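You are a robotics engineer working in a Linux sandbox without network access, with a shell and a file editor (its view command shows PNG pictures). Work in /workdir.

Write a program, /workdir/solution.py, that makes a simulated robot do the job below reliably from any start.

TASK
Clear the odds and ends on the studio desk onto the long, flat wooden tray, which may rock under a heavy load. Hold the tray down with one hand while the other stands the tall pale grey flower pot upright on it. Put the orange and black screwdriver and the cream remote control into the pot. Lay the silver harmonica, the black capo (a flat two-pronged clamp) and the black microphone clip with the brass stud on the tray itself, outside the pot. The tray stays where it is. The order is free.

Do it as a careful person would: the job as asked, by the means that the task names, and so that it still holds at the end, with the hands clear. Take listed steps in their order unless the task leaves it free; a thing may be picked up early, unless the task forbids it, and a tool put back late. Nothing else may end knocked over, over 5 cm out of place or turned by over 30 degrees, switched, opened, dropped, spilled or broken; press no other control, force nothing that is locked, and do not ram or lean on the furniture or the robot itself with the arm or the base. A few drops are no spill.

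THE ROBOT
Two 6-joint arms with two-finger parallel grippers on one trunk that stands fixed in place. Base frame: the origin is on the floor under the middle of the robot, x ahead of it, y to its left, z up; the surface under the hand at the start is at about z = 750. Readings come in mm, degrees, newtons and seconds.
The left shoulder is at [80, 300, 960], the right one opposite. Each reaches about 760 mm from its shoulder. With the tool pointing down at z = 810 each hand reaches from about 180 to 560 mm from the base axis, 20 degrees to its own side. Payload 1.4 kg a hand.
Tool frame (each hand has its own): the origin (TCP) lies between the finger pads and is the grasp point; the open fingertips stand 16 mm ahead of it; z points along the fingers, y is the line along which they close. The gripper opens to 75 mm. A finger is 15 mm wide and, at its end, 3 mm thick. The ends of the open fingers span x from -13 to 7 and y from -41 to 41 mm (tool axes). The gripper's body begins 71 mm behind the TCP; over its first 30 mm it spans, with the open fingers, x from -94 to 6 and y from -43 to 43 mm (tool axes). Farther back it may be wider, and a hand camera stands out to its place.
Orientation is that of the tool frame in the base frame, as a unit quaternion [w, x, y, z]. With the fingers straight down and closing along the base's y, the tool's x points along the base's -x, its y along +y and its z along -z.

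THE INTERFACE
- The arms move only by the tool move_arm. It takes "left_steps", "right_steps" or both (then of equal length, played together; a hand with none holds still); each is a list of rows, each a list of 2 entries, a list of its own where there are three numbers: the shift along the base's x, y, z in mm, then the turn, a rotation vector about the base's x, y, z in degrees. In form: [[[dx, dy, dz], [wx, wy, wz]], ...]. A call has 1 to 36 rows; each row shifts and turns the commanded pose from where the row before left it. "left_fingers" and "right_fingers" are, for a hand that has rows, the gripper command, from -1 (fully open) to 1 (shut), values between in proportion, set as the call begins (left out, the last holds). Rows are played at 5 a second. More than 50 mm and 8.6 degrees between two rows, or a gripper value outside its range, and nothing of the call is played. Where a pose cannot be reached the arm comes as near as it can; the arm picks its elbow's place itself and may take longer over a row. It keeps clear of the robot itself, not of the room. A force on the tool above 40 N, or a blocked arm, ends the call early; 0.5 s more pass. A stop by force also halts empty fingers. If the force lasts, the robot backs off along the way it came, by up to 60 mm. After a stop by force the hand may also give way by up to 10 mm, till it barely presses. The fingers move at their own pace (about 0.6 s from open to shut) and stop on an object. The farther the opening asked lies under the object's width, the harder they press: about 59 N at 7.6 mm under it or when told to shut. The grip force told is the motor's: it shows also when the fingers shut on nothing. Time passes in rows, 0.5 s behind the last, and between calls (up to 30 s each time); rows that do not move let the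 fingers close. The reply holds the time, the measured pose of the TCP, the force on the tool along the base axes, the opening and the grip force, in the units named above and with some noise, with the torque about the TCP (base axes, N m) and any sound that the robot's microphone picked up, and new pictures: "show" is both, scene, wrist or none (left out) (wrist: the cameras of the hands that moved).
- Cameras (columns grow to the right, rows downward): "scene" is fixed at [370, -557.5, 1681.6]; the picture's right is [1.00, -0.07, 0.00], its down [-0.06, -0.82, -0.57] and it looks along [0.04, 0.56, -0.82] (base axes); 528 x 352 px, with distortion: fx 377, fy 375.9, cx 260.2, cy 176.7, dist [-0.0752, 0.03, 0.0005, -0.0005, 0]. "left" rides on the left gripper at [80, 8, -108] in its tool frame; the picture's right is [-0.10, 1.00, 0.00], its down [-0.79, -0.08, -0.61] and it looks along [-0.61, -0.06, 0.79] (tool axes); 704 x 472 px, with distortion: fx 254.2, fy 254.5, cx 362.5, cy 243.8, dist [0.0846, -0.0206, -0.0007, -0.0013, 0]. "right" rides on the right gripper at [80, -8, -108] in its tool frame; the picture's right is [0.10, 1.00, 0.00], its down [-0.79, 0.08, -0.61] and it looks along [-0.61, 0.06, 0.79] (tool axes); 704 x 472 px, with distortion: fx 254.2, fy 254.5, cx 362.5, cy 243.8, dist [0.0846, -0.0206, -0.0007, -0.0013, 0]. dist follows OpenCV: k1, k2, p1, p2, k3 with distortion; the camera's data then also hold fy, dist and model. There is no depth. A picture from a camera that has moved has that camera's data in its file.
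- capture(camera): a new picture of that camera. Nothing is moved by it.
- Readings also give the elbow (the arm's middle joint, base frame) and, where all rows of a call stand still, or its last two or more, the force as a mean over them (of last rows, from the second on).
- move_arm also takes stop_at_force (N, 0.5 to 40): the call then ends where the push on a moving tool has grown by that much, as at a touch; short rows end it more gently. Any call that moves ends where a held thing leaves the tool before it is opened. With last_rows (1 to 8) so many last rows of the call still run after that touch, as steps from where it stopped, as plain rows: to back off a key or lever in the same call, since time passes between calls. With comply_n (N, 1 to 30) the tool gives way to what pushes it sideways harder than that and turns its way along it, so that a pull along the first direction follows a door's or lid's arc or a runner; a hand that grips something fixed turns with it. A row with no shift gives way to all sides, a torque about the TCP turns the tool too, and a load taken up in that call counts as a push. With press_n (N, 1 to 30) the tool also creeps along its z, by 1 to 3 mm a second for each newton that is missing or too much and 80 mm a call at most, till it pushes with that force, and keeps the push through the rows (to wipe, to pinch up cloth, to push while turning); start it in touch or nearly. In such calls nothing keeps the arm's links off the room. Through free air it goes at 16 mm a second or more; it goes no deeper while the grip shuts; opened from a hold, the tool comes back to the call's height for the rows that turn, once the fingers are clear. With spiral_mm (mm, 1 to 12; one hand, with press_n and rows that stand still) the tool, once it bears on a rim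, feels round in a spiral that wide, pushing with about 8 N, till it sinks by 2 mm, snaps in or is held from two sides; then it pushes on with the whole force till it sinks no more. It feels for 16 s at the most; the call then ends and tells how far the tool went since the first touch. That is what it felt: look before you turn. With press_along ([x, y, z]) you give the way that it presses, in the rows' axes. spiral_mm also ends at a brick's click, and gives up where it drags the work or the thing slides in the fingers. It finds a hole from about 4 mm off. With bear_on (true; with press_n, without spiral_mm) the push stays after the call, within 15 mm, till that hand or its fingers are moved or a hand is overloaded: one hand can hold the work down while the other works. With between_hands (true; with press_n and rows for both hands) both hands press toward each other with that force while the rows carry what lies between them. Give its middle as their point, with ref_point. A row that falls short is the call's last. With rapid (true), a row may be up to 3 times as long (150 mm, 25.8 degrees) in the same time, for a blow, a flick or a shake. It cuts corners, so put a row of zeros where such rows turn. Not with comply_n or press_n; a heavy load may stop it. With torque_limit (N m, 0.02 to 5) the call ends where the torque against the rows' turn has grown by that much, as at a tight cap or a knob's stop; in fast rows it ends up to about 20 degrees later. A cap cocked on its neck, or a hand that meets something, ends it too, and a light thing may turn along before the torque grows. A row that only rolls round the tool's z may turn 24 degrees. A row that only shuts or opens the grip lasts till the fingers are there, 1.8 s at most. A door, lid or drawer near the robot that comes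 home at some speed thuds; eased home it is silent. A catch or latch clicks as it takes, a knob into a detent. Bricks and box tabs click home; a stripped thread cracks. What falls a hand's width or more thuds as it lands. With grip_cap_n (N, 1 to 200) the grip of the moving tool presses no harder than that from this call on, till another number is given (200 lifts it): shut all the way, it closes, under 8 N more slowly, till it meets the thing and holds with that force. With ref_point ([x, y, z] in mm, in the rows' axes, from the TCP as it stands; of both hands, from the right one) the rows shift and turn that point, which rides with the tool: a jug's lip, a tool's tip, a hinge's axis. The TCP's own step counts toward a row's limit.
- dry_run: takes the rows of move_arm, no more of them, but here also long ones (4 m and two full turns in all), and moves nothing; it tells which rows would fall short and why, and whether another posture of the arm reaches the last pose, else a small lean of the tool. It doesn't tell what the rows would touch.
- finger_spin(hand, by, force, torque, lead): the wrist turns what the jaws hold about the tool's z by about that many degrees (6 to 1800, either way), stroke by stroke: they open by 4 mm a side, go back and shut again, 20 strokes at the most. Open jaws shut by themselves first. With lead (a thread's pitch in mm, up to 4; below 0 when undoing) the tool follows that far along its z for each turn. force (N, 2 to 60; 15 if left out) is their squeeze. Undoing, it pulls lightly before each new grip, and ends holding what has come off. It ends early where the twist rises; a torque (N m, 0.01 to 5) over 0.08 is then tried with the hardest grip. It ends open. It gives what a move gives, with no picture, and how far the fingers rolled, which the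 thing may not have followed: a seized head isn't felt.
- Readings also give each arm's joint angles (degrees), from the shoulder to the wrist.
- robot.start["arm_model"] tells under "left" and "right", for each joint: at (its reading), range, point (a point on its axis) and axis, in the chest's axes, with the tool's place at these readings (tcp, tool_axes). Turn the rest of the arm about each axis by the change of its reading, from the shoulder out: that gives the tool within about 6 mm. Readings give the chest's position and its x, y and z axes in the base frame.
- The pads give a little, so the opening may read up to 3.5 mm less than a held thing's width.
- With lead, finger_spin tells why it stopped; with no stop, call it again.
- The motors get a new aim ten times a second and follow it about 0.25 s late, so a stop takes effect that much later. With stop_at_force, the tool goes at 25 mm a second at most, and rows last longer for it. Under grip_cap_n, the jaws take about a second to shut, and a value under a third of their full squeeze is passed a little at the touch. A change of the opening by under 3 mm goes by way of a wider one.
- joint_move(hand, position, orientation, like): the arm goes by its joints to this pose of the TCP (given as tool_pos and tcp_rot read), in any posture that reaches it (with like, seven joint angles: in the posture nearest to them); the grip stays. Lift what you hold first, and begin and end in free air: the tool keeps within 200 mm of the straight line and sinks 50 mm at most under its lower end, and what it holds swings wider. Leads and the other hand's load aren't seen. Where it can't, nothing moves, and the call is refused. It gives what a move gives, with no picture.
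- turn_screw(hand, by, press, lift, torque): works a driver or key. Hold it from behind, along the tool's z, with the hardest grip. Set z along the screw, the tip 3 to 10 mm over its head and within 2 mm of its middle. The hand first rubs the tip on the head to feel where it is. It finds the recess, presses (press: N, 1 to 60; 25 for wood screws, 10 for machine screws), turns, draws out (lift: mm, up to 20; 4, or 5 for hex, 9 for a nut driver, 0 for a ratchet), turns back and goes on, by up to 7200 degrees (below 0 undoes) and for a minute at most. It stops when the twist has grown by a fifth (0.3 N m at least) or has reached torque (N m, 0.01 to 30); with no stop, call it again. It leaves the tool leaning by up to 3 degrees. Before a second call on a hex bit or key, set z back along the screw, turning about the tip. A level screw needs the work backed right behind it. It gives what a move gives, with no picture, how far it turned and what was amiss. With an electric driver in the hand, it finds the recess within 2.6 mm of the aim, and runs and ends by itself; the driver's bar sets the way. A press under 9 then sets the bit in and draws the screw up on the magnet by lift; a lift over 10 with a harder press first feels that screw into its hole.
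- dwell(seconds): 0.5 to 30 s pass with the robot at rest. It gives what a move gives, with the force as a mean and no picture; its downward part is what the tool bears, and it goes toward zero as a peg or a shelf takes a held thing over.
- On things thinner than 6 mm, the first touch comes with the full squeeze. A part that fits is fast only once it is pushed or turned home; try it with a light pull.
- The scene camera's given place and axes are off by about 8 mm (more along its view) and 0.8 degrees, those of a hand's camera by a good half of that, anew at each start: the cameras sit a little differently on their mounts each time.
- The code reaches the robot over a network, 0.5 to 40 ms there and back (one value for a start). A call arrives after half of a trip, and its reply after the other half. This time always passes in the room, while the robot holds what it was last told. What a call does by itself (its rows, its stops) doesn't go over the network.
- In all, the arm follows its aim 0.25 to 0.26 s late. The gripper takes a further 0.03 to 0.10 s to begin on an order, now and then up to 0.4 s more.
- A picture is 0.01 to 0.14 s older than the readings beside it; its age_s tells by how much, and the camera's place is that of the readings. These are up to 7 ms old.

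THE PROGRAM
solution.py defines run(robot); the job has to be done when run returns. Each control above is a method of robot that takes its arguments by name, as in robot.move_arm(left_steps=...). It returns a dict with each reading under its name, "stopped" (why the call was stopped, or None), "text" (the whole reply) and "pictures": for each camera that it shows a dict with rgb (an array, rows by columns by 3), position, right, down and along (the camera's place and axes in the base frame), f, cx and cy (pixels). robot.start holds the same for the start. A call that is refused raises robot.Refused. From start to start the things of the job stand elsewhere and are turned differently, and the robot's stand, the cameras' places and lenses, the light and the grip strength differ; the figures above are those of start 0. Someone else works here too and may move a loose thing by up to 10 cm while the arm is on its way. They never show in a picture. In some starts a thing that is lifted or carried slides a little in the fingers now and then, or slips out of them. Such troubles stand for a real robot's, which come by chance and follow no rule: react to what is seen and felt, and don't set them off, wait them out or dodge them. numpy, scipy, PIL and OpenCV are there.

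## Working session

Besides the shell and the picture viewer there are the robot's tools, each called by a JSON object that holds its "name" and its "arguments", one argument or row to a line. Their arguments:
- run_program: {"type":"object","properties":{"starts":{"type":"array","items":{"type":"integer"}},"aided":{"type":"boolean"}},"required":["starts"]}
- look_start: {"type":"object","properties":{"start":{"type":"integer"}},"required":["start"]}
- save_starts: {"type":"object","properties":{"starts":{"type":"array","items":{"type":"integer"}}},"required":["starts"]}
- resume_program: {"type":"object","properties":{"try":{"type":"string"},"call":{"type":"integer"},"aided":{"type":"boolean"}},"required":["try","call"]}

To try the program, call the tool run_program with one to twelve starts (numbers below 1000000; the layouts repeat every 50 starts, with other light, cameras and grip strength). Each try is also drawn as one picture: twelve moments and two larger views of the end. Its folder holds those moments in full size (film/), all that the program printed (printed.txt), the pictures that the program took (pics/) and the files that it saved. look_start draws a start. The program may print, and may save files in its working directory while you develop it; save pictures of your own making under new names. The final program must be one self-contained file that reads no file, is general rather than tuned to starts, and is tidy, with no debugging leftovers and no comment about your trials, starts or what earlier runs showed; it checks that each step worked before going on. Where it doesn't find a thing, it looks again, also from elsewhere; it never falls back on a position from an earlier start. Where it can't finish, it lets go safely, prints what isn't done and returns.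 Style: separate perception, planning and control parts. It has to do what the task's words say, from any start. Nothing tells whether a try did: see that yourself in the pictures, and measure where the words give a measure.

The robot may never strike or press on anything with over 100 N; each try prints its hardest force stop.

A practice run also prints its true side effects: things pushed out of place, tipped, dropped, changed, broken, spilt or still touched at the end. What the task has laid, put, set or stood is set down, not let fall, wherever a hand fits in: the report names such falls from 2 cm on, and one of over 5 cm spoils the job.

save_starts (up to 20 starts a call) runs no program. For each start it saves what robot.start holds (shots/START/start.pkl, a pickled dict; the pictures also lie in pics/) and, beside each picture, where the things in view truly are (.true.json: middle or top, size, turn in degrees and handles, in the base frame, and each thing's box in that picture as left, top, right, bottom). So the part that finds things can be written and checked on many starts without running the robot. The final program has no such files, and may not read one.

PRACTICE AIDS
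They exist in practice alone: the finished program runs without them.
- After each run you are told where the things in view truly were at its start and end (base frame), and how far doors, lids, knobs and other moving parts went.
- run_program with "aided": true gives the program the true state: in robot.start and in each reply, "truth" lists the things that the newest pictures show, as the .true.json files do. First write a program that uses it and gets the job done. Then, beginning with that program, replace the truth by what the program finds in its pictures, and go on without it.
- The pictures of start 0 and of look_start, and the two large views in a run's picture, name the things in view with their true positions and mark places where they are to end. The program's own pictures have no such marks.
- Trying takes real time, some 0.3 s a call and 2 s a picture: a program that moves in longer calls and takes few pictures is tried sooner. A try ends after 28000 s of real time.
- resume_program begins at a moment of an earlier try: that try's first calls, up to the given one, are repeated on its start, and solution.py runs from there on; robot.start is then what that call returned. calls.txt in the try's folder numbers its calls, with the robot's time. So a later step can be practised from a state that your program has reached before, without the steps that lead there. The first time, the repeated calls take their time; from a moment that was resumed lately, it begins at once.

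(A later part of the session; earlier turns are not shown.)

{"name": "run_program", "arguments": {
  "starts": [167,70,107,116],
  "aided": true
}}

```text
start 167: the program ran to its end; ended at 378 s after 156 calls; force stops 0; side effects: none; picture: runs/037_start167/film.png
truly, at the start (base frame, mm): capo middle [524.0, -48.0, 756.0], turned -90.0 degrees; keyboard tray middle [400.0, -10.0, 757.0], turned -90.0 degrees; flower pot middle [570.0, -170.0, 843.0], turned -90.0 degrees; cross screwdriver middle [530.0, 100.0, 765.0], turned -90.0 degrees; remote control middle [335.0, -377.0, 755.0], turned -22.0 degrees; harmonica middle [335.0, 269.0, 760.0], turned -90.0 degrees; microphone clip middle [393.0, 257.0, 765.0], turned 82.0 degrees; stop key middle [421.0, -323.0, 779.0], slid to -0.0 (shut 0.0, open 3.0); play key middle [421.0, -351.0, 779.0], slid to -0.0 (shut 0.0, open 3.0); fourth a sharp mini keyboard key middle [398.0, 347.0, 773.0], turned to -0.0 degrees (shut 0.0, open 3.0); fifth c mini keyboard key middle [381.0, 320.0, 767.0], turned to -0.0 degrees (shut 0.0, open 3.0); fourth b mini keyboard key middle [379.0, 338.0, 767.0], turned to -0.0 degrees (shut 0.0, open 3.0); fourth g sharp mini keyboard key middle [399.0, 365.0, 773.0], turned to -0.0 degrees (shut 0.0, open 3.0); solo key middle [472.0, -323.0, 779.0], slid to -0.0 (shut 0.0, open 3.0); record key middle [421.0, -379.0, 779.0], slid to -0.0 (shut 0.0, open 3.0); fourth a mini keyboard key middle [376.0, 357.0, 767.0], turned to -0.0 degrees (shut 0.0, open 3.0)
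truly, at the end (base frame, mm): capo middle [404.0, -169.0, 764.0], turned -88.0 degrees; keyboard tray middle [400.0, -10.0, 757.0], turned -90.0 degrees; flower pot middle [415.0, -45.0, 851.0], turned -88.0 degrees; cross screwdriver middle [444.0, -47.0, 864.0], turned 161.0 degrees; harmonica middle [410.0, 170.0, 768.0], turned 1.0 degrees; microphone clip middle [403.0, 101.0, 773.0], turned 97.0 degrees; fifth c mini keyboard key middle [381.0, 320.0, 767.0], turned to -0.0 degrees (shut 0.0, open 3.0); fourth b mini keyboard key middle [379.0, 338.0, 767.0], turned to -0.0 degrees (shut 0.0, open 3.0); fourth a mini keyboard key middle [376.0, 357.0, 767.0], turned to -0.0 degrees (shut 0.0, open 3.0); fourth a sharp mini keyboard key middle [398.0, 347.0, 773.0], turned to -0.0 degrees (shut 0.0, open 3.0); fourth g mini keyboard key middle [376.0, 375.0, 767.0], turned to -0.0 degrees (shut 0.0, open 3.0); fourth g sharp mini keyboard key middle [399.0, 365.0, 773.0], turned to -0.0 degrees (shut 0.0, open 3.0); fourth f sharp mini keyboard key middle [400.0, 383.0, 773.0], turned to -0.0 degrees (shut 0.0, open 3.0); stop key middle [421.0, -323.0, 779.0], slid to -0.0 (shut 0.0, open 3.0); fourth f mini keyboard key middle [381.0, 394.0, 767.0], turned to -0.0 degrees (shut 0.0, open 3.0); play key middle [421.0, -351.0, 779.0], slid to -0.0 (shut 0.0, open 3.0)
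truly, parts that move: stop key slides from 0 (shut) to 3 (open) mm: -0 at the start, -0 to -0 on the way, -0 at the end; play key slides from 0 (shut) to 3 (open) mm: -0 at the start, -0 to -0 on the way, -0 at the end; fourth a sharp mini keyboard key turns from 0 (shut) to 3 (open) degrees: -0 at the start, -0 to -0 on the way, -0 at the end; fifth c mini keyboard key turns from 0 (shut) to 3 (open) degrees: -0 at the start, -0 to -0 on the way, -0 at the end; fourth b mini keyboard key turns from 0 (shut) to 3 (open) degrees: -0 at the start, -0 to -0 on the way, -0 at the end; fourth g sharp mini keyboard key turns from 0 (shut) to 3 (open) degrees: -0 at the start, -0 to -0 on the way, -0 at the end; solo key slides from 0 (shut) to 3 (open) mm: -0 at the start, -0 to -0 on the way, -0 at the end; record key slides from 0 (shut) to 3 (open) mm: -0 at the start, -0 to -0 on the way, -0 at the end
Everything is on the tray.

start 70: the program ran to its end; ended at 385 s after 158 calls; force stops 0; side effects: none; picture: runs/037_start70/film.png
truly, at the start (base frame, mm): capo middle [574.0, 2.0, 756.0], turned -90.0 degrees; keyboard tray middle [450.0, 40.0, 757.0], turned -90.0 degrees; flower pot middle [631.0, -123.0, 843.0], turned -91.0 degrees; cross screwdriver middle [580.0, 150.0, 765.0], turned -90.0 degrees; remote control middle [380.0, -314.0, 755.0], turned 153.0 degrees; harmonica middle [385.0, 319.0, 760.0], turned -90.0 degrees; microphone clip middle [482.0, 304.0, 765.0], turned -83.0 degrees; play key middle [471.0, -301.0, 779.0], slid to -0.0 (shut 0.0, open 3.0); stop key middle [471.0, -273.0, 779.0], slid to -0.0 (shut 0.0, open 3.0); record key middle [471.0, -329.0, 779.0], slid to -0.0 (shut 0.0, open 3.0);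 fifth c mini keyboard key middle [431.0, 370.0, 767.0], turned to -0.0 degrees (shut 0.0, open 3.0); fourth b mini keyboard key middle [429.0, 388.0, 767.0], turned to -0.0 degrees (shut 0.0, open 3.0); fourth a sharp mini keyboard key middle [448.0, 397.0, 773.0], turned to -0.0 degrees (shut 0.0, open 3.0); fourth a mini keyboard key middle [426.0, 407.0, 767.0], turned to -0.0 degrees (shut 0.0, open 3.0); arm key middle [522.0, -301.0, 779.0], slid to -0.0 (shut 0.0, open 3.0); solo key middle [522.0, -273.0, 779.0], slid to -0.0 (shut 0.0, open 3.0)
truly, at the end (base frame, mm): capo middle [463.0, -129.0, 764.0], turned -104.0 degrees; keyboard tray middle [450.0, 40.0, 757.0], turned -90.0 degrees; flower pot middle [466.0, 1.0, 851.0], turned -81.0 degrees; cross screwdriver middle [493.0, 2.0, 864.0], turned -171.0 degrees; harmonica middle [458.0, 220.0, 768.0], turned 1.0 degrees; microphone clip middle [458.0, 141.0, 773.0], turned -84.0 degrees; fifth c mini keyboard key middle [431.0, 370.0, 767.0], turned to -0.0 degrees (shut 0.0, open 3.0); fourth b mini keyboard key middle [429.0, 388.0, 767.0], turned to -0.0 degrees (shut 0.0, open 3.0); play key middle [471.0, -301.0, 779.0], slid to -0.0 (shut 0.0, open 3.0); stop key middle [471.0, -273.0, 779.0], slid to -0.0 (shut 0.0, open 3.0); record key middle [471.0, -329.0, 779.0], slid to -0.0 (shut 0.0, open 3.0); fourth a mini keyboard key middle [426.0, 407.0, 767.0], turned to -0.0 degrees (shut 0.0, open 3.0); fourth a sharp mini keyboard key middle [448.0, 397.0, 773.0], turned to -0.0 degrees (shut 0.0, open 3.0); boom microphone middle [410.0, -472.0, 1114.0], turned to -0.0 degrees (shut -15.0, open 30.0); fourth g mini keyboard key middle [426.0, 425.0, 767.0], turned to -0.0 degrees (shut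 0.0, open 3.0); fourth g sharp mini keyboard key middle [449.0, 415.0, 773.0], turned to -0.0 degrees (shut 0.0, open 3.0)
truly, parts that move: play key slides from 0 (shut) to 3 (open) mm: -0 at the start, -0 to -0 on the way, -0 at the end; stop key slides from 0 (shut) to 3 (open) mm: -0 at the start, -0 to -0 on the way, -0 at the end; record key slides from 0 (shut) to 3 (open) mm: -0 at the start, -0 to -0 on the way, -0 at the end; fifth c mini keyboard key turns from 0 (shut) to 3 (open) degrees: -0 at the start, -0 to -0 on the way, -0 at the end; fourth b mini keyboard key turns from 0 (shut) to 3 (open) degrees: -0 at the start, -0 to -0 on the way, -0 at the end; fourth a sharp mini keyboard key turns from 0 (shut) to 3 (open) degrees: -0 at the start, -0 to -0 on the way, -0 at the end; fourth a mini keyboard key turns from 0 (shut) to 3 (open) degrees: -0 at the start, -0 to -0 on the way, -0 at the end; arm key slides from 0 (shut) to 3 (open) mm: -0 at the start, -0 to -0 on the way, -0 at the end
Everything is on the tray.

start 107: the program ran to its end; ended at 486 s after 202 calls; force stops 0; side effects: none; picture: runs/037_start107/film.png
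truly, at the start (base frame, mm): capo middle [574.0, -98.0, 756.0], turned -90.0 degrees; keyboard tray middle [450.0, -60.0, 757.0], turned -90.0 degrees; flower pot middle [619.0, -233.0, 843.0], turned -88.0 degrees; cross screwdriver middle [580.0, 50.0, 765.0], turned -90.0 degrees; remote control middle [372.0, -380.0, 755.0], turned 169.0 degrees; harmonica middle [385.0, 219.0, 760.0], turned -90.0 degrees; microphone clip middle [591.0, 209.0, 765.0], turned -132.0 degrees; fourth a mini keyboard key middle [426.0, 307.0, 767.0], turned to -0.0 degrees (shut 0.0, open 3.0); fourth b mini keyboard key middle [429.0, 288.0, 767.0], turned to -0.0 degrees (shut 0.0, open 3.0); fourth a sharp mini keyboard key middle [448.0, 297.0, 773.0], turned to -0.0 degrees (shut 0.0, open 3.0); fourth g mini keyboard key middle [426.0, 325.0, 767.0], turned to -0.0 degrees (shut 0.0, open 3.0); fourth g sharp mini keyboard key middle [449.0, 315.0, 773.0], turned to -0.0 degrees (shut 0.0, open 3.0); fifth c mini keyboard key middle [431.0, 270.0, 767.0], turned to -0.0 degrees (shut 0.0, open 3.0); fourth f sharp mini keyboard key middle [450.0, 333.0, 773.0], turned to -0.0 degrees (shut 0.0, open 3.0); fourth f mini keyboard key middle [431.0, 344.0, 767.0], turned to -0.0 degrees (shut 0.0, open 3.0); fourth e mini keyboard key middle [431.0, 359.0, 767.0], turned to -0.0 degrees (shut 0.0, open 3.0)
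truly, at the end (base frame, mm): capo middle [450.0, -218.0, 764.0], turned -84.0 degrees; keyboard tray middle [451.0, -60.0, 757.0], turned -90.0 degrees; flower pot middle [472.0, -100.0, 851.0], turned -82.0 degrees; cross screwdriver middle [471.0, -102.0, 862.0], turned 154.0 degrees; harmonica middle [463.0, 60.0, 768.0], turned 0.0 degrees; microphone clip middle [451.0, 119.0, 773.0], turned -86.0 degrees; fourth a mini keyboard key middle [426.0, 307.0, 767.0], turned to -0.0 degrees (shut 0.0, open 3.0); fourth b mini keyboard key middle [429.0, 288.0, 767.0], turned to -0.0 degrees (shut 0.0, open 3.0); fourth g mini keyboard key middle [426.0, 325.0, 767.0], turned to -0.0 degrees (shut 0.0, open 3.0); fifth c mini keyboard key middle [431.0, 270.0, 767.0], turned to -0.0 degrees (shut 0.0, open 3.0); fourth f mini keyboard key middle [431.0, 344.0, 767.0], turned to -0.0 degrees (shut 0.0, open 3.0); fourth a sharp mini keyboard key middle [448.0, 297.0, 773.0], turned to -0.0 degrees (shut 0.0, open 3.0); fourth g sharp mini keyboard key middle [449.0, 315.0, 773.0], turned to -0.0 degrees (shut 0.0, open 3.0); fourth e mini keyboard key middle [431.0, 359.0, 767.0], turned to -0.0 degrees (shut 0.0, open 3.0); fourth f sharp mini keyboard key middle [450.0, 333.0, 773.0], turned to -0.0 degrees (shut 0.0, open 3.0); fourth d mini keyboard key middle [428.0, 379.0, 767.0], turned to -0.0 degrees (shut 0.0, open 3.0)
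truly, parts that move: fourth a mini keyboard key turns from 0 (shut) to 3 (open) degrees: -0 at the start, -0 to -0 on the way, -0 at the end; fourth b mini keyboard key turns from 0 (shut) to 3 (open) degrees: -0 at the start, -0 to -0 on the way, -0 at the end; fourth a sharp mini keyboard key turns from 0 (shut) to 3 (open) degrees: -0 at the start, -0 to -0 on the way, -0 at the end; fourth g mini keyboard key turns from 0 (shut) to 3 (open) degrees: -0 at the start, -0 to -0 on the way, -0 at the end; fourth g sharp mini keyboard key turns from 0 (shut) to 3 (open) degrees: -0 at the start, -0 to -0 on the way, -0 at the end; fifth c mini keyboard key turns from 0 (shut) to 3 (open) degrees: -0 at the start, -0 to -0 on the way, -0 at the end; fourth f sharp mini keyboard key turns from 0 (shut) to 3 (open) degrees: -0 at the start, -0 to -0 on the way, -0 at the end; fourth f mini keyboard key turns from 0 (shut) to 3 (open) degrees: -0 at the start, -0 to -0 on the way, -0 at the end
Trouble: the fingers closed to 34 mm on the microphone clip, not to 51.
Trouble: a move was stopped in row 10 (right hand): the held thing left the tool.
Everything is on the tray.

start 116: the program ran to its end; ended at 386 s after 159 calls; force stops 0; side effects: none; picture: runs/037_start116/film.png
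truly, at the start (base frame, mm): capo middle [574.0, -98.0, 756.0], turned -90.0 degrees; keyboard tray middle [450.0, -60.0, 757.0], turned -90.0 degrees; flower pot middle [620.0, -220.0, 843.0], turned -90.0 degrees; cross screwdriver middle [580.0, 50.0, 765.0], turned -90.0 degrees; remote control middle [382.0, -399.0, 755.0], turned -27.0 degrees; harmonica middle [385.0, 219.0, 760.0], turned -90.0 degrees; microphone clip middle [518.0, 214.0, 765.0], turned -90.0 degrees; fourth a mini keyboard key middle [426.0, 307.0, 767.0], turned to -0.0 degrees (shut 0.0, open 3.0); fourth b mini keyboard key middle [429.0, 288.0, 767.0], turned to -0.0 degrees (shut 0.0, open 3.0); fourth a sharp mini keyboard key middle [448.0, 297.0, 773.0], turned to -0.0 degrees (shut 0.0, open 3.0); fourth g mini keyboard key middle [426.0, 325.0, 767.0], turned to -0.0 degrees (shut 0.0, open 3.0); fourth g sharp mini keyboard key middle [449.0, 315.0, 773.0], turned to -0.0 degrees (shut 0.0, open 3.0); fifth c mini keyboard key middle [431.0, 270.0, 767.0], turned to -0.0 degrees (shut 0.0, open 3.0); fourth f sharp mini keyboard key middle [450.0, 333.0, 773.0], turned to -0.0 degrees (shut 0.0, open 3.0); fourth f mini keyboard key middle [431.0, 344.0, 767.0], turned to -0.0 degrees (shut 0.0, open 3.0); fourth e mini keyboard key middle [431.0, 359.0, 767.0], turned to -0.0 degrees (shut 0.0, open 3.0)
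truly, at the end (base frame, mm): capo middle [451.0, -221.0, 764.0], turned -91.0 degrees; keyboard tray middle [451.0, -60.0, 757.0], turned -90.0 degrees; flower pot middle [471.0, -89.0, 851.0], turned -75.0 degrees; cross screwdriver middle [471.0, -87.0, 862.0], turned 161.0 degrees; harmonica middle [463.0, 121.0, 768.0], turned 1.0 degrees; microphone clip middle [452.0, 50.0, 773.0], turned -91.0 degrees; fourth a mini keyboard key middle [426.0, 307.0, 767.0], turned to -0.0 degrees (shut 0.0, open 3.0); fourth b mini keyboard key middle [429.0, 288.0, 767.0], turned to -0.0 degrees (shut 0.0, open 3.0); fourth g mini keyboard key middle [426.0, 325.0, 767.0], turned to -0.0 degrees (shut 0.0, open 3.0); fifth c mini keyboard key middle [431.0, 270.0, 767.0], turned to -0.0 degrees (shut 0.0, open 3.0); fourth f mini keyboard key middle [431.0, 344.0, 767.0], turned to -0.0 degrees (shut 0.0, open 3.0); fourth a sharp mini keyboard key middle [448.0, 297.0, 773.0], turned to -0.0 degrees (shut 0.0, open 3.0); fourth g sharp mini keyboard key middle [449.0, 315.0, 773.0], turned to -0.0 degrees (shut 0.0, open 3.0); fourth e mini keyboard key middle [431.0, 359.0, 767.0], turned to -0.0 degrees (shut 0.0, open 3.0); fourth f sharp mini keyboard key middle [450.0, 333.0, 773.0], turned to -0.0 degrees (shut 0.0, open 3.0); fourth d mini keyboard key middle [428.0, 379.0, 767.0], turned to -0.0 degrees (shut 0.0, open 3.0)
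truly, parts that move: fourth a mini keyboard key turns from 0 (shut) to 3 (open) degrees: -0 at the start, -0 to -0 on the way, -0 at the end; fourth b mini keyboard key turns from 0 (shut) to 3 (open) degrees: -0 at the start, -0 to -0 on the way, -0 at the end; fourth a sharp mini keyboard key turns from 0 (shut) to 3 (open) degrees: -0 at the start, -0 to -0 on the way, -0 at the end; fourth g mini keyboard key turns from 0 (shut) to 3 (open) degrees: -0 at the start, -0 to -0 on the way, -0 at the end; fourth g sharp mini keyboard key turns from 0 (shut) to 3 (open) degrees: -0 at the start, -0 to -0 on the way, -0 at the end; fifth c mini keyboard key turns from 0 (shut) to 3 (open) degrees: -0 at the start, -0 to -0 on the way, -0 at the end; fourth f sharp mini keyboard key turns from 0 (shut) to 3 (open) degrees: -0 at the start, -0 to -0 on the way, -0 at the end; fourth f mini keyboard key turns from 0 (shut) to 3 (open) degrees: -0 at the start, -0 to -0 on the way, -0 at the end
Everything is on the tray.
```

```bash
cd /workdir && sh s.sh 037
```

```text
== 037_start107
 flow:.78 scre:.63 remo:.78 harm:.72 capo:.67 micr:.65 <pot place 30 6>
 harm c5.7 l0/48[-120 11 8.] harm:.92 harm:.93 harm:.86
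 micr c4.5 l0/70[-180 -1 8.] micr:.87 micr:.86 <the fingers closed to 34 mm on the microphone clip, not to 51>
 micr c7.3 l1/73[-180 -13 8.] micr:.45(8,11) <S> micr:.75
 micr c6.2 l3/52[-180 -1 8.] micr:.84 micr:.83 micr:.71
 capo c7.1 r0/75[160 -1 8.] capo:.78 capo:.78 <#80 stopped in row 10 (right hand): the held thing left the tool; the comm> <a move was stopped in row 10 (right hand): the held thing left the tool> <S> capo:.71
 capo c4.9 r1/62[160 -1 8.] capo:.90 capo:.90 capo:.84 <pot place 30 6>
 flow c.9 r8/40[30 26 8.] flow:.79 flow:.81 flow:.77(6,-1)
 remo c4.7 r0/54[41 42 82.] remo:.02 remo:.02 <inpot 0.0000 0.0722>
 scre c1.0 l0/54[46 53 122.] scre:.71
 scre c1.0 l2/48[54 47 147.] scre:.88 scre:.88 <#186 touch> <inpot 0.0624 0.1381> flow:.74(5,-0) harm:.93 micr:.87 capo:.85
== 037_start116
 flow:.77 scre:.73 remo:.77 harm:.74 capo:.75 micr:.71 <pot place 30 6>
 micr c5.0 l0/70[-110 -1 8.] micr:.85 micr:.82 micr:.87
 harm c3.7 l0/48[-180 11 8.] harm:.94 harm:.94 harm:.89
 capo c9.1 r0/75[160 -1 8.] capo:.80 capo:.81 capo:.83 <pot place 30 6>
 flow c.7 r8/40[30 26 8.] flow:.84 flow:.82 flow:.85(5,-1)
 remo c4.5 r0/54[30 41 82.] remo:.02 remo:.01(4,-1) <inpot 0.0000 0.0790>
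 scre c.9 l0/54[35 52 122.] scre:.95 scre:.95 PK[-24,7,3]t-19 <inpot 0.0761 0.1379> flow:.87 harm:.95 micr:.91 capo:.90
== 037_start167
 flow:.76 scre:.73 remo:.74 harm:.64 capo:.77 micr:.76 <pot place 30 6>
 micr c4.6 l0/70[-110 -1 8.] micr:.92 micr:.90 micr:.96
 harm c4.1 l0/48[-180 11 8.] harm:.89 harm:.89 harm:.92
 capo c6.9 l1/62[160 -1 8.] capo:.99 capo:.99(-2,-7) PK[0,1,-6]t0 PK[3,4,-7]t-1 capo:.90(-4,-10) <pot place 30 6>
 flow c.3 r9/40[30 26 8.] flow:.85 flow:.84 flow:.81(4,0)
 remo c5.1 r0/54[37 53 94.] remo:.97 remo:.97 <inpot 0.0000 0.0816>
 scre c.9 l0/54[36 47 122.] scre:.88 scre:.91 <inpot 0.0260 0.1432> flow:.88 harm:.92 micr:.93 capo:.88
== 037_start70
 flow:.58(28,-14) scre:.76 remo:.87 harm:.72 capo:.80 micr:.78 <pot place 30 7>
 micr c5.5 l1/73[-100 11 8.] micr:.95 micr:.89 micr:.90
 harm c3.6 l0/48[-180 11 8.] harm:.93 harm:.92 harm:.86
 capo c7.0 l1/62[160 -1 8.] capo:.97 capo:.96 capo:.93 <pot place 30 7>
 flow c1.5 r8/40[30 26 8.] flow:.58 flow:.82
 flow c.9 r8/40[30 26 8.] flow:.83 flow:.83 flow:.83
 remo c5.0 r1/54[31 50 94.] remo:.03 remo:.03 <inpot 0.0000 0.0659>
 scre c1.0 l0/54[38 45 122.] scre:.97 scre:.97 <inpot 0.0239 0.1232> flow:.90 harm:.91 micr:.86 capo:.89
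```

View /workdir/runs/037_start107/film.png

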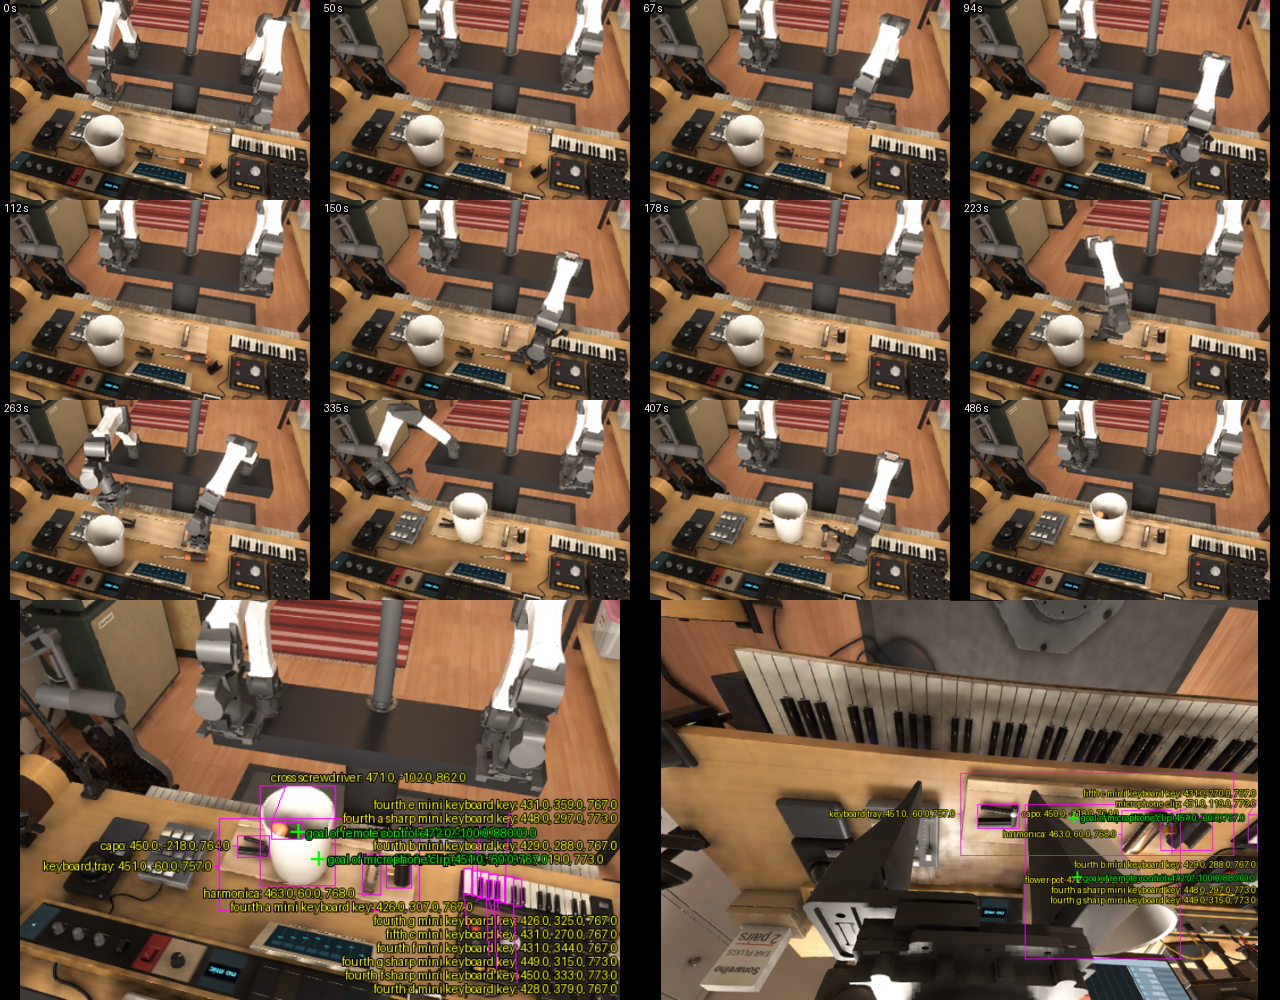

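```bash
cd /workdir && sh build.sh dev/drops.txt && cat src/c_perception.py | sed -n 250,545p
```

```text
    agreeing, seen = (sum(patch.tally(best, expected) for patch in patches) + (0, 1e-6)).T
    shown = min(1.0, 2 * max(visibility(v, shape, best) for v in views))
    shares = np.maximum(agreeing / seen, 0.05)
    return best, shown * shares[0] * np.exp(np.average(np.log(shares[1:]), weights=seen[1:] ** 0.5))


def pot_paleness(views, feet):
    """How much of a pot's body, standing at each of these places, the views show smooth and pale."""
    body = feet[:, None] + np.vstack([ring(radius - 18, z, 5) for radius, z in ((62, 30), (67, 90), (71, 150))])
    total, seen = np.zeros(len(feet)), np.full(len(feet), 3.0)
    for view in views:
        pixels = view.project(body)
        clear = sample(view.clear, pixels)
        total, seen = total + (clear * view.colour("smooth", pixels)).sum(1), seen + clear.sum(1)
    return total / seen


def pot_contrast(views, feet, R):
    """How clearly the views show the rim and the sides of a pot with this orientation at each of these places."""
    total, seen = np.zeros(len(feet)), np.full(len(feet), 15.0)
    levels = np.linspace(25, 175, 12)
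    radii = np.interp(levels, POT_LEVELS, POT_RADII)
    rim = np.array([ring(POT_RADII[-1] + off, POT_HEIGHT, 24) for off in (2.5, -2.5, -2.5 - POT_WALL, 2.5 - POT_WALL)])
    for view in views:
        dx, dy, dz = ((view.camera.p - feet) @ R).T
        aside = np.arccos(np.minimum((POT_RADII[-1] + 0.07 * (dz - POT_HEIGHT)) / np.hypot(dx, dy), 1))
        pairs = [np.broadcast_to(np.hstack([rim[:2], rim[2:]]), (len(feet), 2, 48, 3))]
        for bearing in (np.arctan2(dy, dx) + aside, np.arctan2(dy, dx) - aside):
            outward = np.c_[np.cos(bearing), np.sin(bearing), 0 * bearing][:, None, None]
            pairs.append(outward * (radii + [[2.5], [-2.5]])[..., None] + levels[:, None] * UP)
        pixels = view.project(feet[:, None, None] + np.concatenate(pairs, 2) @ R.T)
        tones, clear = sample(view.tone, pixels), sample(view.clear, pixels).min(1)
        step = np.linalg.norm((tones[:, 0] - tones[:, 1]) * (1, 2, 2), axis=2)
        edge = view.colour("pale", pixels[:, 1]) * step ** 2 / (step ** 2 + 0.1 ** 2)
        total, seen = total + (clear * edge).sum(1), seen + clear.sum(1)
    return total / seen


def fit_pot(feet, views, strides=6):
    """The pot's pose near the best of these places, and how well it fits (0 to 1).

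    It is taken to stand straight, unless it fits clearly better leaning.
    """
    paleness = pot_paleness(views, feet)
    palest = np.argsort(paleness)[-2500:]
    foot = feet[palest[(paleness[palest] * pot_contrast(views, feet[palest], np.eye(3)) ** 2).argmax()]]

    def posed(x):
        """The pose that belongs to a place of the mouth and a lean about x and y."""
        return Pose(x[:3], turn([*x[3:], 0])) @ Pose(-POT_HEIGHT * UP)

    def score(x):
        pose = posed(x)
        return pot_contrast(views, pose.p[None], pose.R)[0] - 3e-4 * ((pose.p[2] - foot[2]) ** 2 + x[3:] @ x[3:])

    def best_with(lean):
        R = turn(lean)
        mouths = best[:3] + 0.3 * POT_HEIGHT * (R[:, 2] - UP) + lattice(range(-9, 10, 3), range(-9, 10, 3), (-4, 0, 4))
        return np.r_[mouths[pot_contrast(views, mouths - POT_HEIGHT * R[:, 2], R).argmax()], lean[:2]]

    best, contrast = climb(score, (*foot + POT_HEIGHT * UP, 0, 0), (3, 3, 2, 0, 0), strides)
    start = max(map(best_with, np.vstack([ring(3.5, 0, 8), ring(7, 0, 16)])), key=score)
    leaning, leaning_contrast = climb(score, start, (3, 3, 2, 1, 1), strides)
    fit_pot.dbg = (contrast, leaning_contrast, leaning[3:])  #DBG
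    if leaning_contrast > CLEAR_GAIN * contrast:
        best, contrast = leaning, leaning_contrast
    return posed(best), contrast * min(1.0, pot_paleness(views, posed(best).p[None])[0] / 0.35)


def pot_contents(view, pose):
    """The shares of the pot's mouth in which a view from above shows orange, and corners: the pot itself has none."""
    mouth = np.zeros(view.clear.shape, np.uint8)
    opening = view.project(pose.apply(ring(POT_RADII[-1] - POT_WALL - 6, POT_HEIGHT)))
    if (opening[:, 0] > -900).sum() > 2:
        paint(mouth, opening[opening[:, 0] > -900], 1)
    inside = mouth * cv2.erode(view.clear, np.ones((15, 15)))
    corners = cv2.cornerMinEigenVal(cv2.GaussianBlur(view.tone[..., 0], (0, 0), 1), 9) > 1.5e-3
    return [(inside * marked).sum() / (inside.sum() + 1) for marked in (view.colours["orange"] > 127, corners)]


def find_tray(views):
    grid = Grid(*WORK_AREA, 3)
    for x, y, yaw in likely_poses(TRAY, views, grid, np.ones(grid.shape, bool), 1, around="desk"):
        return flat_pose(x, y, DESK_Z, yaw % 180 - 180)
    raise Trouble("the tray is not to be seen")


def strip_contrast(views, tray):
    """How clearly the views show a line where a tray at this pose has the inner edge of its raised strip."""
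    points = tray.apply(Grid((-200, BED_LOW[1] - 9), (200, BED_LOW[1] + 9), 0.75).points(TRAY_BED + 3))
    contrasts = []
    for view in views:
        pixels = view.project(points)
        profiles = sample(view.tone, pixels)[sample(view.clear, pixels).min(1) > 0.99, :, 0]
        if len(profiles) > len(points) / 3:
            contrasts.append(np.ptp(np.median(np.diff(profiles), 0)))
    return np.mean(contrasts or 0)


def find_front_edge(views, tray):
    """The desk's front edge as a pose on it, with x pointing onto the desk."""
    grid = Grid(tray.p[:2] - (210, 450), tray.p[:2] + (-40, 450), 1.5)
    desk = plan_view({v: v.clear for v in views}, grid, DESK_Z, ["desk"])[0]["desk"]
    line = block([-3, 3], np.arange(-440, 440, 4), [0]).reshape(2, -1, 3)

    def contrast(edge):
        off, on = grid.lookup(desk, edge.apply(line)).mean(1)
        return on - off

    return max((flat_pose(tray.p[0] - back, tray.p[1], DESK_Z, yaw)
                for back, yaw in lattice(np.arange(55, 175, 1.5), np.arange(-4, 4.1, 0.2))), key=contrast)


def signed_distance(mask, cell):
    """Distance to a masked area, below zero inside it."""
    outside, inside = (cv2.distanceTransform(np.uint8(m), cv2.DIST_L2, 5) for m in (~mask, mask))
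    return (outside - inside + np.where(mask, 0.5, -0.5)) * cell


def around(place):
    """The area in which a thing may be that was moved from a place, or fell there."""
    return place[:2] - 170, place[:2] + 170


class Scene:
    """What is known of the desk: the tray, where the things are, and the gear that is in the way."""

    def __init__(self, calibration, views):
        self.calibration, self.survey, self.close_ups = calibration, views, []
        calibration.fit_mounts(views)
        calibration.adjust(views)
        self.palette = Palette(views)
        for view in views:
            self.palette.label(view)
            view.features = None
        self.tray = calibration.adjust(views, find_tray(views))
        turned_round = self.tray @ flat_pose(0, 0, 0, 180)
        if strip_contrast(views, turned_round) > strip_contrast(views, self.tray):
            self.tray = calibration.adjust(views, turned_round)
        self.front_edge = find_front_edge(views, self.tray)
        self.grid = Grid(*WORK_AREA, 2)
        self.poses = {}         # where each thing is thought to be
        self.lost = set()       # things that have not been seen there
        self.missed = set()     # things that a passing look has once failed to show
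        self.in_pot = set()     # things that left the fingers over the pot
        self.overview, self.sightings, self.gear = views, [], None
        self.take_in(views)

    def take_in(self, views):
        """Finds all things anew in views of the whole desk."""
        found = [shape for shape in (POT, SCREWDRIVER, REMOTE, HARMONICA, CAPO, CLIP)
                 if shape not in self.in_pot and self.find(shape, views)]
        self.overview, self.sightings, self.gear = views, [(shape, self.poses[shape]) for shape in found], None

    def level_at(self, xy):
        on_tray = (abs(self.tray.local([*xy, DESK_Z])[:2]) < BED_HIGH).all()
        return DESK_Z + TRAY_BED * on_tray

    def on_tray(self, shape):
        """Whether a thing rests level, with all that it rests on over the tray."""
        pose = self.poses[shape]
        base, low = (ring(POT_RADII[0] - 3, 0), BED_LOW) if shape is POT else (0.9 * shape.outline, -BED_HIGH)
        points = self.tray.local(pose.apply(base))[:, :2]
        return pose.tilt < 4 and ((points > low) & (points < BED_HIGH + 3)).all()

    def learn_from(self, view):
        """Makes the arms' models right for the posture in which a close view was taken."""
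        self.close_ups = self.close_ups[-7:] + [view]
        self.calibration.adjust(self.survey + self.close_ups, self.tray, settled=True)

    def prepare(self, views):
        """Gives each view its colours, and marks the pixels that show the desk."""
        for view in views:
            if view.colours is None:
                self.palette.label(view)
            rows, columns = view.clear.shape
            pixels = lattice(np.arange(1.5, rows, 4), np.arange(1.5, columns, 4))[:, ::-1]
            depth = self.front_edge.local(view.on_level(pixels, DESK_Z))[:, 0].reshape(len(range(2, rows, 4)), -1)
            view.of_desk = view.clear * (cv2.resize(depth, (columns, rows)) > 2)
            if POT in self.poses:
                view.of_desk *= 1 - silhouette(view, POT, self.poses[POT])

    def fit_in_place(self, shape, views, strides=6):
        known = self.poses[shape]
        if shape is POT:
            feet = Grid(known.p[:2] - 4 * strides, known.p[:2] + 4 * strides + 1, 4).points(self.level_at(known.p[:2]))
            return fit_pot(feet.reshape(-1, 3), views, strides)
        return fit_thing(shape, known, self.tray, views, strides, expected=True)

    def fit_within(self, shape, views, area):
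        grid = Grid(*np.clip(area, *REACH_AREA), 5 if shape is POT else 2)
        allowed = self.front_edge.local(grid.points(DESK_Z))[..., 0] > 2
        if shape is POT:
            return fit_pot(grid.points(DESK_Z + TRAY_BED / 2)[allowed], views)
        for other in self.poses.keys() - self.lost - {shape}:
            allowed &= footprint(other, self.poses[other], grid) == 0
        fits = [fit_thing(shape, resting_pose(shape, self.tray, *place), self.tray, views)
                for place in likely_poses(shape, views, grid, allowed, 4)]
        fits = [(pose, match * (1 - 0.35 * self.share_on_gear(shape, pose)))
                for pose, match in fits if grid.lookup(allowed, pose.p)]
        note("   fits", [(p.p[:2].round(), round(p.yaw), round(float(q), 2)) for p, q in fits])  #DBG
        return max(fits, key=lambda fit: fit[1], default=(Pose(), 0))

    def share_on_gear(self, shape, pose):
        """How much of a thing at this pose would lie on gear; told only for things that the overview showed."""
        if all(shape is not known for known, _ in self.sightings):
            return 0.0
        return (self.grid.lookup(self.gear_distances()[0], pose.apply(0.7 * shape.points)) < 0).mean()

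    def accept(self, shape, pose, match):
        seen(self, shape, pose, match)  #DBG
        if match < LEAST_MATCH:
            self.lost.add(shape)
            return False
        self.poses[shape] = pose
        self.lost.discard(shape)
        self.in_pot.discard(shape)
        if not self.on_tray(shape) and all(pose.gap(former)[0] > 10 for _, former in self.sightings):
            self.sightings.append((shape, pose))
            self.gear = None
        return True

    def check(self, shape, views):
        """Whether the views show a thing at or near its place; its pose is then brought up to date."""
        self.prepare(views)
        pose, match = self.fit_in_place(shape, views)
        match *= pose.gap(self.poses[shape])[0] < 20
        fits = [(pose, match + EXPECTATION)]
        if match < 0.7:
            fits.append(self.fit_within(shape, views, around(self.poses[shape].p)))
        return self.accept(shape, *max(fits, key=lambda fit: fit[1]))

    def find(self, shape, views, area=REACH_AREA):
        """Whether the views show a thing anywhere in an area; its pose is then brought up to date."""
        self.prepare(views)
        pose, match = self.fit_within(shape, views, area)
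        if shape in self.poses and shape is not POT:
            match += EXPECTATION * max(1 - pose.gap(self.poses[shape])[0] / 120, 0)
        return self.accept(shape, pose, match)

    def follow(self, views):
        """Follows each thing that the views happen to show gone from its place; returns those things.

        A lying thing then counts as lost until it has had a proper look.  One that is not seen nearby either
        is missed only once, as glare may hide it from some viewpoint.
        """
        self.prepare(views)
        moved = set()
        for shape in self.poses.keys() - self.lost:
            known = self.poses[shape]
            good = [view for view in views if shows_well(view, shape, known)]
            match_here = self.fit_in_place(shape, good, strides=1)[1] if good else 1.0
            if match_here < SURE_MATCH:
                pose, match = self.fit_within(shape, good, around(known.p))
                note("   follow", shape.name, round(known.gap(pose)[0]), f"q{match_here:.2f}/{match:.2f}")  #DBG
                if match > max(SURE_MATCH, match_here + EXPECTATION):
                    self.accept(shape, pose, match)
                    moved.add(shape)
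                elif match_here < NO_MATCH and shape not in (POT, *self.missed):
                    self.missed.add(shape)
                    moved.add(shape)
        self.lost |= moved - {POT}
        return moved

    def expect(self, shape, pose):
        """Takes a thing that left the fingers at this pose to be right under it, until it is seen."""
        self.poses[shape] = flat_pose(*pose.p[:2], self.level_at(pose.p[:2]), pose.yaw * (shape is not POT))
        self.lost.add(shape)
        if shape in FOR_POT and self.poses[shape].gap(self.poses[POT])[0] < POT_RADII[-1] + 30:
            self.in_pot.add(shape)

    def shows_in_pot(self, shape, view):
        """Whether a view from above shows a thing inside the pot."""
        self.prepare([view])
        orange, corners = pot_contents(view, self.fit_in_place(POT, [view], strides=2)[0])
        note("   inpot", f"{orange:.4f} {corners:.4f}")  #DBG
        return orange > 0.006 if shape is SCREWDRIVER else corners > 0.012

    def gear_distances(self):
        """Maps of the distance to the gear and to the leads: all but the bare desk, the tray and the things."""
        if self.gear is None:
            masks = {view: view.of_desk.copy() for view in self.overview}
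            for (view, mask), sighting in itertools.product(masks.items(), self.sightings):
                mask *= 1 - silhouette(view, *sighting)
            maps, seen = plan_view(masks, self.grid, DESK_Z + 2, ["desk", "tray"])
            by_tray = signed_distance(footprint(TRAY, self.tray, self.grid) > 0, self.grid.cell) < 8
            nearest_seen = ndimage.distance_transform_edt(seen < 0.02, return_distances=False, return_indices=True)
            taken = (maps["desk"] + np.where(by_tray, 1, 0.25) * maps["tray"] < 0.3)[tuple(nearest_seen)]
            taken &= self.front_edge.local(self.grid.points(DESK_Z))[..., 0] > 8
            for sighting in self.sightings:
                taken &= signed_distance(footprint(*sighting, self.grid) > 0, self.grid.cell) > 3
            pieces, _ = ndimage.label(taken, np.ones((3, 3)))
            bulky = ndimage.binary_opening(taken, np.ones((5, 5)))
            slim = taken & (np.bincount(pieces.ravel())[pieces] > 25)
            self.gear = signed_distance(bulky, self.grid.cell), signed_distance(slim, self.grid.cell)
        return self.gear
```

{"name": "run_program", "arguments": {
  "starts": [73,74,75],
  "aided": true
}}

```text
start 73: the program ran to its end; ended at 986 s after 458 calls; force stops 2, the hardest at 40 N; side effects: none; picture: runs/038_start73/film.png
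truly, at the start (base frame, mm): capo middle [574.0, 2.0, 756.0], turned -90.0 degrees; keyboard tray middle [443.0, 38.0, 757.0], turned -88.0 degrees; flower pot middle [620.0, -120.0, 843.0], turned -90.0 degrees; cross screwdriver middle [580.0, 150.0, 765.0], turned -90.0 degrees; remote control middle [370.0, -260.0, 755.0], turned -179.0 degrees; harmonica middle [393.0, 315.0, 760.0], turned 13.0 degrees; microphone clip middle [500.0, 302.0, 765.0], turned -90.0 degrees; play key middle [471.0, -301.0, 779.0], slid to -0.0 (shut 0.0, open 3.0); stop key middle [471.0, -273.0, 779.0], slid to -0.0 (shut 0.0, open 3.0); record key middle [471.0, -329.0, 779.0], slid to -0.0 (shut 0.0, open 3.0); fifth c mini keyboard key middle [431.0, 370.0, 767.0], turned to -0.0 degrees (shut 0.0, open 3.0); fourth b mini keyboard key middle [429.0, 388.0, 767.0], turned to -0.0 degrees (shut 0.0, open 3.0); fourth a sharp mini keyboard key middle [448.0, 397.0, 773.0], turned to -0.0 degrees (shut 0.0, open 3.0); fourth a mini keyboard key middle [426.0, 407.0, 767.0], turned to -0.0 degrees (shut 0.0, open 3.0); arm key middle [522.0, -301.0, 779.0], slid to -0.0 (shut 0.0, open 3.0); solo key middle [522.0, -273.0, 779.0], slid to -0.0 (shut 0.0, open 3.0)
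truly, at the end (base frame, mm): capo middle [448.0, -126.0, 764.0], turned -90.0 degrees; keyboard tray middle [445.0, 34.0, 757.0], turned -88.0 degrees; flower pot middle [452.0, -3.0, 851.0], turned -80.0 degrees; cross screwdriver middle [452.0, -2.0, 861.0], turned -180.0 degrees; harmonica middle [444.0, 224.0, 768.0], turned 6.0 degrees; microphone clip middle [425.0, 134.0, 773.0], turned -77.0 degrees; stop key middle [471.0, -273.0, 779.0], slid to -0.0 (shut 0.0, open 3.0); play key middle [471.0, -301.0, 779.0], slid to -0.0 (shut 0.0, open 3.0); fifth c mini keyboard key middle [431.0, 370.0, 767.0], turned to -0.0 degrees (shut 0.0, open 3.0); record key middle [471.0, -329.0, 779.0], slid to -0.0 (shut 0.0, open 3.0); fourth b mini keyboard key middle [429.0, 388.0, 767.0], turned to -0.0 degrees (shut 0.0, open 3.0); fourth a mini keyboard key middle [426.0, 407.0, 767.0], turned to -0.0 degrees (shut 0.0, open 3.0); fourth a sharp mini keyboard key middle [448.0, 397.0, 773.0], turned to -0.0 degrees (shut 0.0, open 3.0); fourth g mini keyboard key middle [426.0, 425.0, 767.0], turned to -0.0 degrees (shut 0.0, open 3.0); fourth g sharp mini keyboard key middle [449.0, 415.0, 773.0], turned to -0.0 degrees (shut 0.0, open 3.0); boom microphone middle [410.0, -472.0, 1113.0], turned to -0.0 degrees (shut -15.0, open 30.0)
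truly, parts that move: play key slides from 0 (shut) to 3 (open) mm: -0 at the start, -0 to -0 on the way, -0 at the end; stop key slides from 0 (shut) to 3 (open) mm: -0 at the start, -0 to -0 on the way, -0 at the end; record key slides from 0 (shut) to 3 (open) mm: -0 at the start, -0 to -0 on the way, -0 at the end; fifth c mini keyboard key turns from 0 (shut) to 3 (open) degrees: -0 at the start, -0 to -0 on the way, -0 at the end; fourth b mini keyboard key turns from 0 (shut) to 3 (open) degrees: -0 at the start, -0 to -0 on the way, -0 at the end; fourth a sharp mini keyboard key turns from 0 (shut) to 3 (open) degrees: -0 at the start, -0 to -0 on the way, -0 at the end; fourth a mini keyboard key turns from 0 (shut) to 3 (open) degrees: -0 at the start, -0 to -0 on the way, -0 at the end; arm key slides from 0 (shut) to 3 (open) mm: -0 at the start, -0 to -0 on the way, -0 at the end
Everything is on the tray.

start 74: the program ran to its end; ended at 1068 s after 482 calls; force stops 0; side effects: none; picture: runs/038_start74/film.png
truly, at the start (base frame, mm): capo middle [574.0, -48.0, 756.0], turned -90.0 degrees; keyboard tray middle [450.0, -10.0, 757.0], turned -90.0 degrees; flower pot middle [620.0, -170.0, 843.0], turned -90.0 degrees; cross screwdriver middle [580.0, 100.0, 765.0], turned -90.0 degrees; remote control middle [385.0, -315.0, 755.0], turned 0.0 degrees; harmonica middle [385.0, 269.0, 760.0], turned -90.0 degrees; microphone clip middle [597.0, 252.0, 765.0], turned -179.0 degrees; fifth c mini keyboard key middle [431.0, 320.0, 767.0], turned to -0.0 degrees (shut 0.0, open 3.0); fourth b mini keyboard key middle [429.0, 338.0, 767.0], turned to -0.0 degrees (shut 0.0, open 3.0); stop key middle [471.0, -323.0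, 779.0], slid to -0.0 (shut 0.0, open 3.0); fourth a sharp mini keyboard key middle [448.0, 347.0, 773.0], turned to -0.0 degrees (shut 0.0, open 3.0); fourth a mini keyboard key middle [426.0, 357.0, 767.0], turned to -0.0 degrees (shut 0.0, open 3.0); play key middle [471.0, -351.0, 779.0], slid to -0.0 (shut 0.0, open 3.0); fourth g sharp mini keyboard key middle [449.0, 365.0, 773.0], turned to -0.0 degrees (shut 0.0, open 3.0); fourth g mini keyboard key middle [426.0, 375.0, 767.0], turned to -0.0 degrees (shut 0.0, open 3.0); fourth f sharp mini keyboard key middle [450.0, 383.0, 773.0], turned to -0.0 degrees (shut 0.0, open 3.0)
truly, at the end (base frame, mm): capo middle [437.0, -179.0, 764.0], turned -88.0 degrees; keyboard tray middle [449.0, -10.0, 757.0], turned -90.0 degrees; flower pot middle [457.0, -56.0, 851.0], turned -74.0 degrees; cross screwdriver middle [436.0, -53.0, 856.0], turned -6.0 degrees; remote control middle [461.0, -257.0, 767.0], turned -47.0 degrees; harmonica middle [460.0, 99.0, 768.0], turned 9.0 degrees; microphone clip middle [451.0, 172.0, 773.0], turned -89.0 degrees; fifth c mini keyboard key middle [431.0, 320.0, 767.0], turned to -0.0 degrees (shut 0.0, open 3.0); fourth b mini keyboard key middle [429.0, 338.0, 767.0], turned to -0.0 degrees (shut 0.0, open 3.0); fourth a mini keyboard key middle [426.0, 357.0, 767.0], turned to -0.0 degrees (shut 0.0, open 3.0); fourth g mini keyboard key middle [426.0, 375.0, 767.0], turned to -0.0 degrees (shut 0.0, open 3.0); fourth a sharp mini keyboard key middle [448.0, 347.0, 773.0], turned to -0.0 degrees (shut 0.0, open 3.0); stop key middle [471.0, -323.0, 779.0], slid to -0.0 (shut 0.0, open 3.0); fourth g sharp mini keyboard key middle [449.0, 365.0, 773.0], turned to -0.0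 degrees (shut 0.0, open 3.0); fourth f mini keyboard key middle [431.0, 394.0, 767.0], turned to -0.0 degrees (shut 0.0, open 3.0); play key middle [471.0, -351.0, 779.0], slid to -0.0 (shut 0.0, open 3.0)
truly, parts that move: fifth c mini keyboard key turns from 0 (shut) to 3 (open) degrees: -0 at the start, -0 to -0 on the way, -0 at the end; fourth b mini keyboard key turns from 0 (shut) to 3 (open) degrees: -0 at the start, -0 to -0 on the way, -0 at the end; stop key slides from 0 (shut) to 3 (open) mm: -0 at the start, -0 to -0 on the way, -0 at the end; fourth a sharp mini keyboard key turns from 0 (shut) to 3 (open) degrees: -0 at the start, -0 to -0 on the way, -0 at the end; fourth a mini keyboard key turns from 0 (shut) to 3 (open) degrees: -0 at the start, -0 to -0 on the way, -0 at the end; play key slides from 0 (shut) to 3 (open) mm: -0 at the start, -0 to -0 on the way, -0 at the end; fourth g sharp mini keyboard key turns from 0 (shut) to 3 (open) degrees: -0 at the start, -0 to -0 on the way, -0 at the end; fourth g mini keyboard key turns from 0 (shut) to 3 (open) degrees: -0 at the start, -0 to -0 on the way, -0 at the end
Not done: remote control.

start 75: the program ran to its end; ended at 937 s after 432 calls; force stops 0; side effects: none; picture: runs/038_start75/film.png
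truly, at the start (base frame, mm): capo middle [524.0, -98.0, 756.0], turned -90.0 degrees; keyboard tray middle [400.0, -60.0, 757.0], turned -90.0 degrees; flower pot middle [570.0, -220.0, 843.0], turned -90.0 degrees; cross screwdriver middle [530.0, 50.0, 765.0], turned -90.0 degrees; remote control middle [334.0, -376.0, 755.0], turned -15.0 degrees; harmonica middle [335.0, 219.0, 760.0], turned -90.0 degrees; microphone clip middle [406.0, 204.0, 765.0], turned 99.0 degrees; fourth a sharp mini keyboard key middle [398.0, 297.0, 773.0], turned to -0.0 degrees (shut 0.0, open 3.0); fourth g sharp mini keyboard key middle [399.0, 315.0, 773.0], turned to -0.0 degrees (shut 0.0, open 3.0); fourth f sharp mini keyboard key middle [400.0, 333.0, 773.0], turned to -0.0 degrees (shut 0.0, open 3.0); fourth b mini keyboard key middle [379.0, 288.0, 767.0], turned to -0.0 degrees (shut 0.0, open 3.0); fourth a mini keyboard key middle [376.0, 307.0, 767.0], turned to -0.0 degrees (shut 0.0, open 3.0); fifth c mini keyboard key middle [381.0, 270.0, 767.0], turned to -0.0 degrees (shut 0.0, open 3.0); fourth g mini keyboard key middle [376.0, 325.0, 767.0], turned to -0.0 degrees (shut 0.0, open 3.0); fourth f mini keyboard key middle [381.0, 344.0, 767.0], turned to -0.0 degrees (shut 0.0, open 3.0); stop key middle [421.0, -373.0, 779.0], slid to -0.0 (shut 0.0, open 3.0)
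truly, at the end (base frame, mm): capo middle [400.0, -220.0, 764.0], turned -86.0 degrees; keyboard tray middle [401.0, -61.0, 757.0], turned -90.0 degrees; flower pot middle [413.0, -105.0, 851.0], turned -72.0 degrees; cross screwdriver middle [412.0, -133.0, 866.0], turned 172.0 degrees; harmonica middle [410.0, 120.0, 768.0], turned -169.0 degrees; microphone clip middle [398.0, 50.0, 773.0], turned 100.0 degrees; fourth a mini keyboard key middle [377.0, 307.0, 767.0], turned to -0.0 degrees (shut 0.0, open 3.0); fourth b mini keyboard key middle [380.0, 287.0, 767.0], turned to -0.0 degrees (shut 0.0, open 3.0); fourth g mini keyboard key middle [377.0, 325.0, 767.0], turned to -0.0 degrees (shut 0.0, open 3.0); fifth c mini keyboard key middle [382.0, 270.0, 767.0], turned to -0.0 degrees (shut 0.0, open 3.0); fourth a sharp mini keyboard key middle [399.0, 297.0, 773.0], turned to -0.0 degrees (shut 0.0, open 3.0); fourth g sharp mini keyboard key middle [400.0, 315.0, 773.0], turned to -0.0 degrees (shut 0.0, open 3.0); fourth f mini keyboard key middle [381.0, 343.0, 767.0], turned to -0.0 degrees (shut 0.0, open 3.0); fourth f sharp mini keyboard key middle [400.0, 333.0, 773.0], turned to -0.0 degrees (shut 0.0, open 3.0); fourth e mini keyboard key middle [382.0, 359.0, 767.0], turned to -0.0 degrees (shut 0.0, open 3.0); fourth d mini keyboard key middle [379.0, 379.0, 767.0], turned to -0.0 degrees (shut 0.0, open 3.0)
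truly, parts that move: fourth a sharp mini keyboard key turns from 0 (shut) to 3 (open) degrees: -0 at the start, -0 to -0 on the way, -0 at the end; fourth g sharp mini keyboard key turns from 0 (shut) to 3 (open) degrees: -0 at the start, -0 to -0 on the way, -0 at the end; fourth f sharp mini keyboard key turns from 0 (shut) to 3 (open) degrees: -0 at the start, -0 to -0 on the way, -0 at the end; fourth b mini keyboard key turns from 0 (shut) to 3 (open) degrees: -0 at the start, -0 to -0 on the way, -0 at the end; fourth a mini keyboard key turns from 0 (shut) to 3 (open) degrees: -0 at the start, -0 to -0 on the way, -0 at the end; fifth c mini keyboard key turns from 0 (shut) to 3 (open) degrees: -0 at the start, -0 to -0 on the way, -0 at the end; fourth g mini keyboard key turns from 0 (shut) to 3 (open) degrees: -0 at the start, -0 to -0 on the way, -0 at the end; fourth f mini keyboard key turns from 0 (shut) to 3 (open) degrees: -0 at the start, -0 to -0 on the way, -0 at the end
Everything is on the tray.
```

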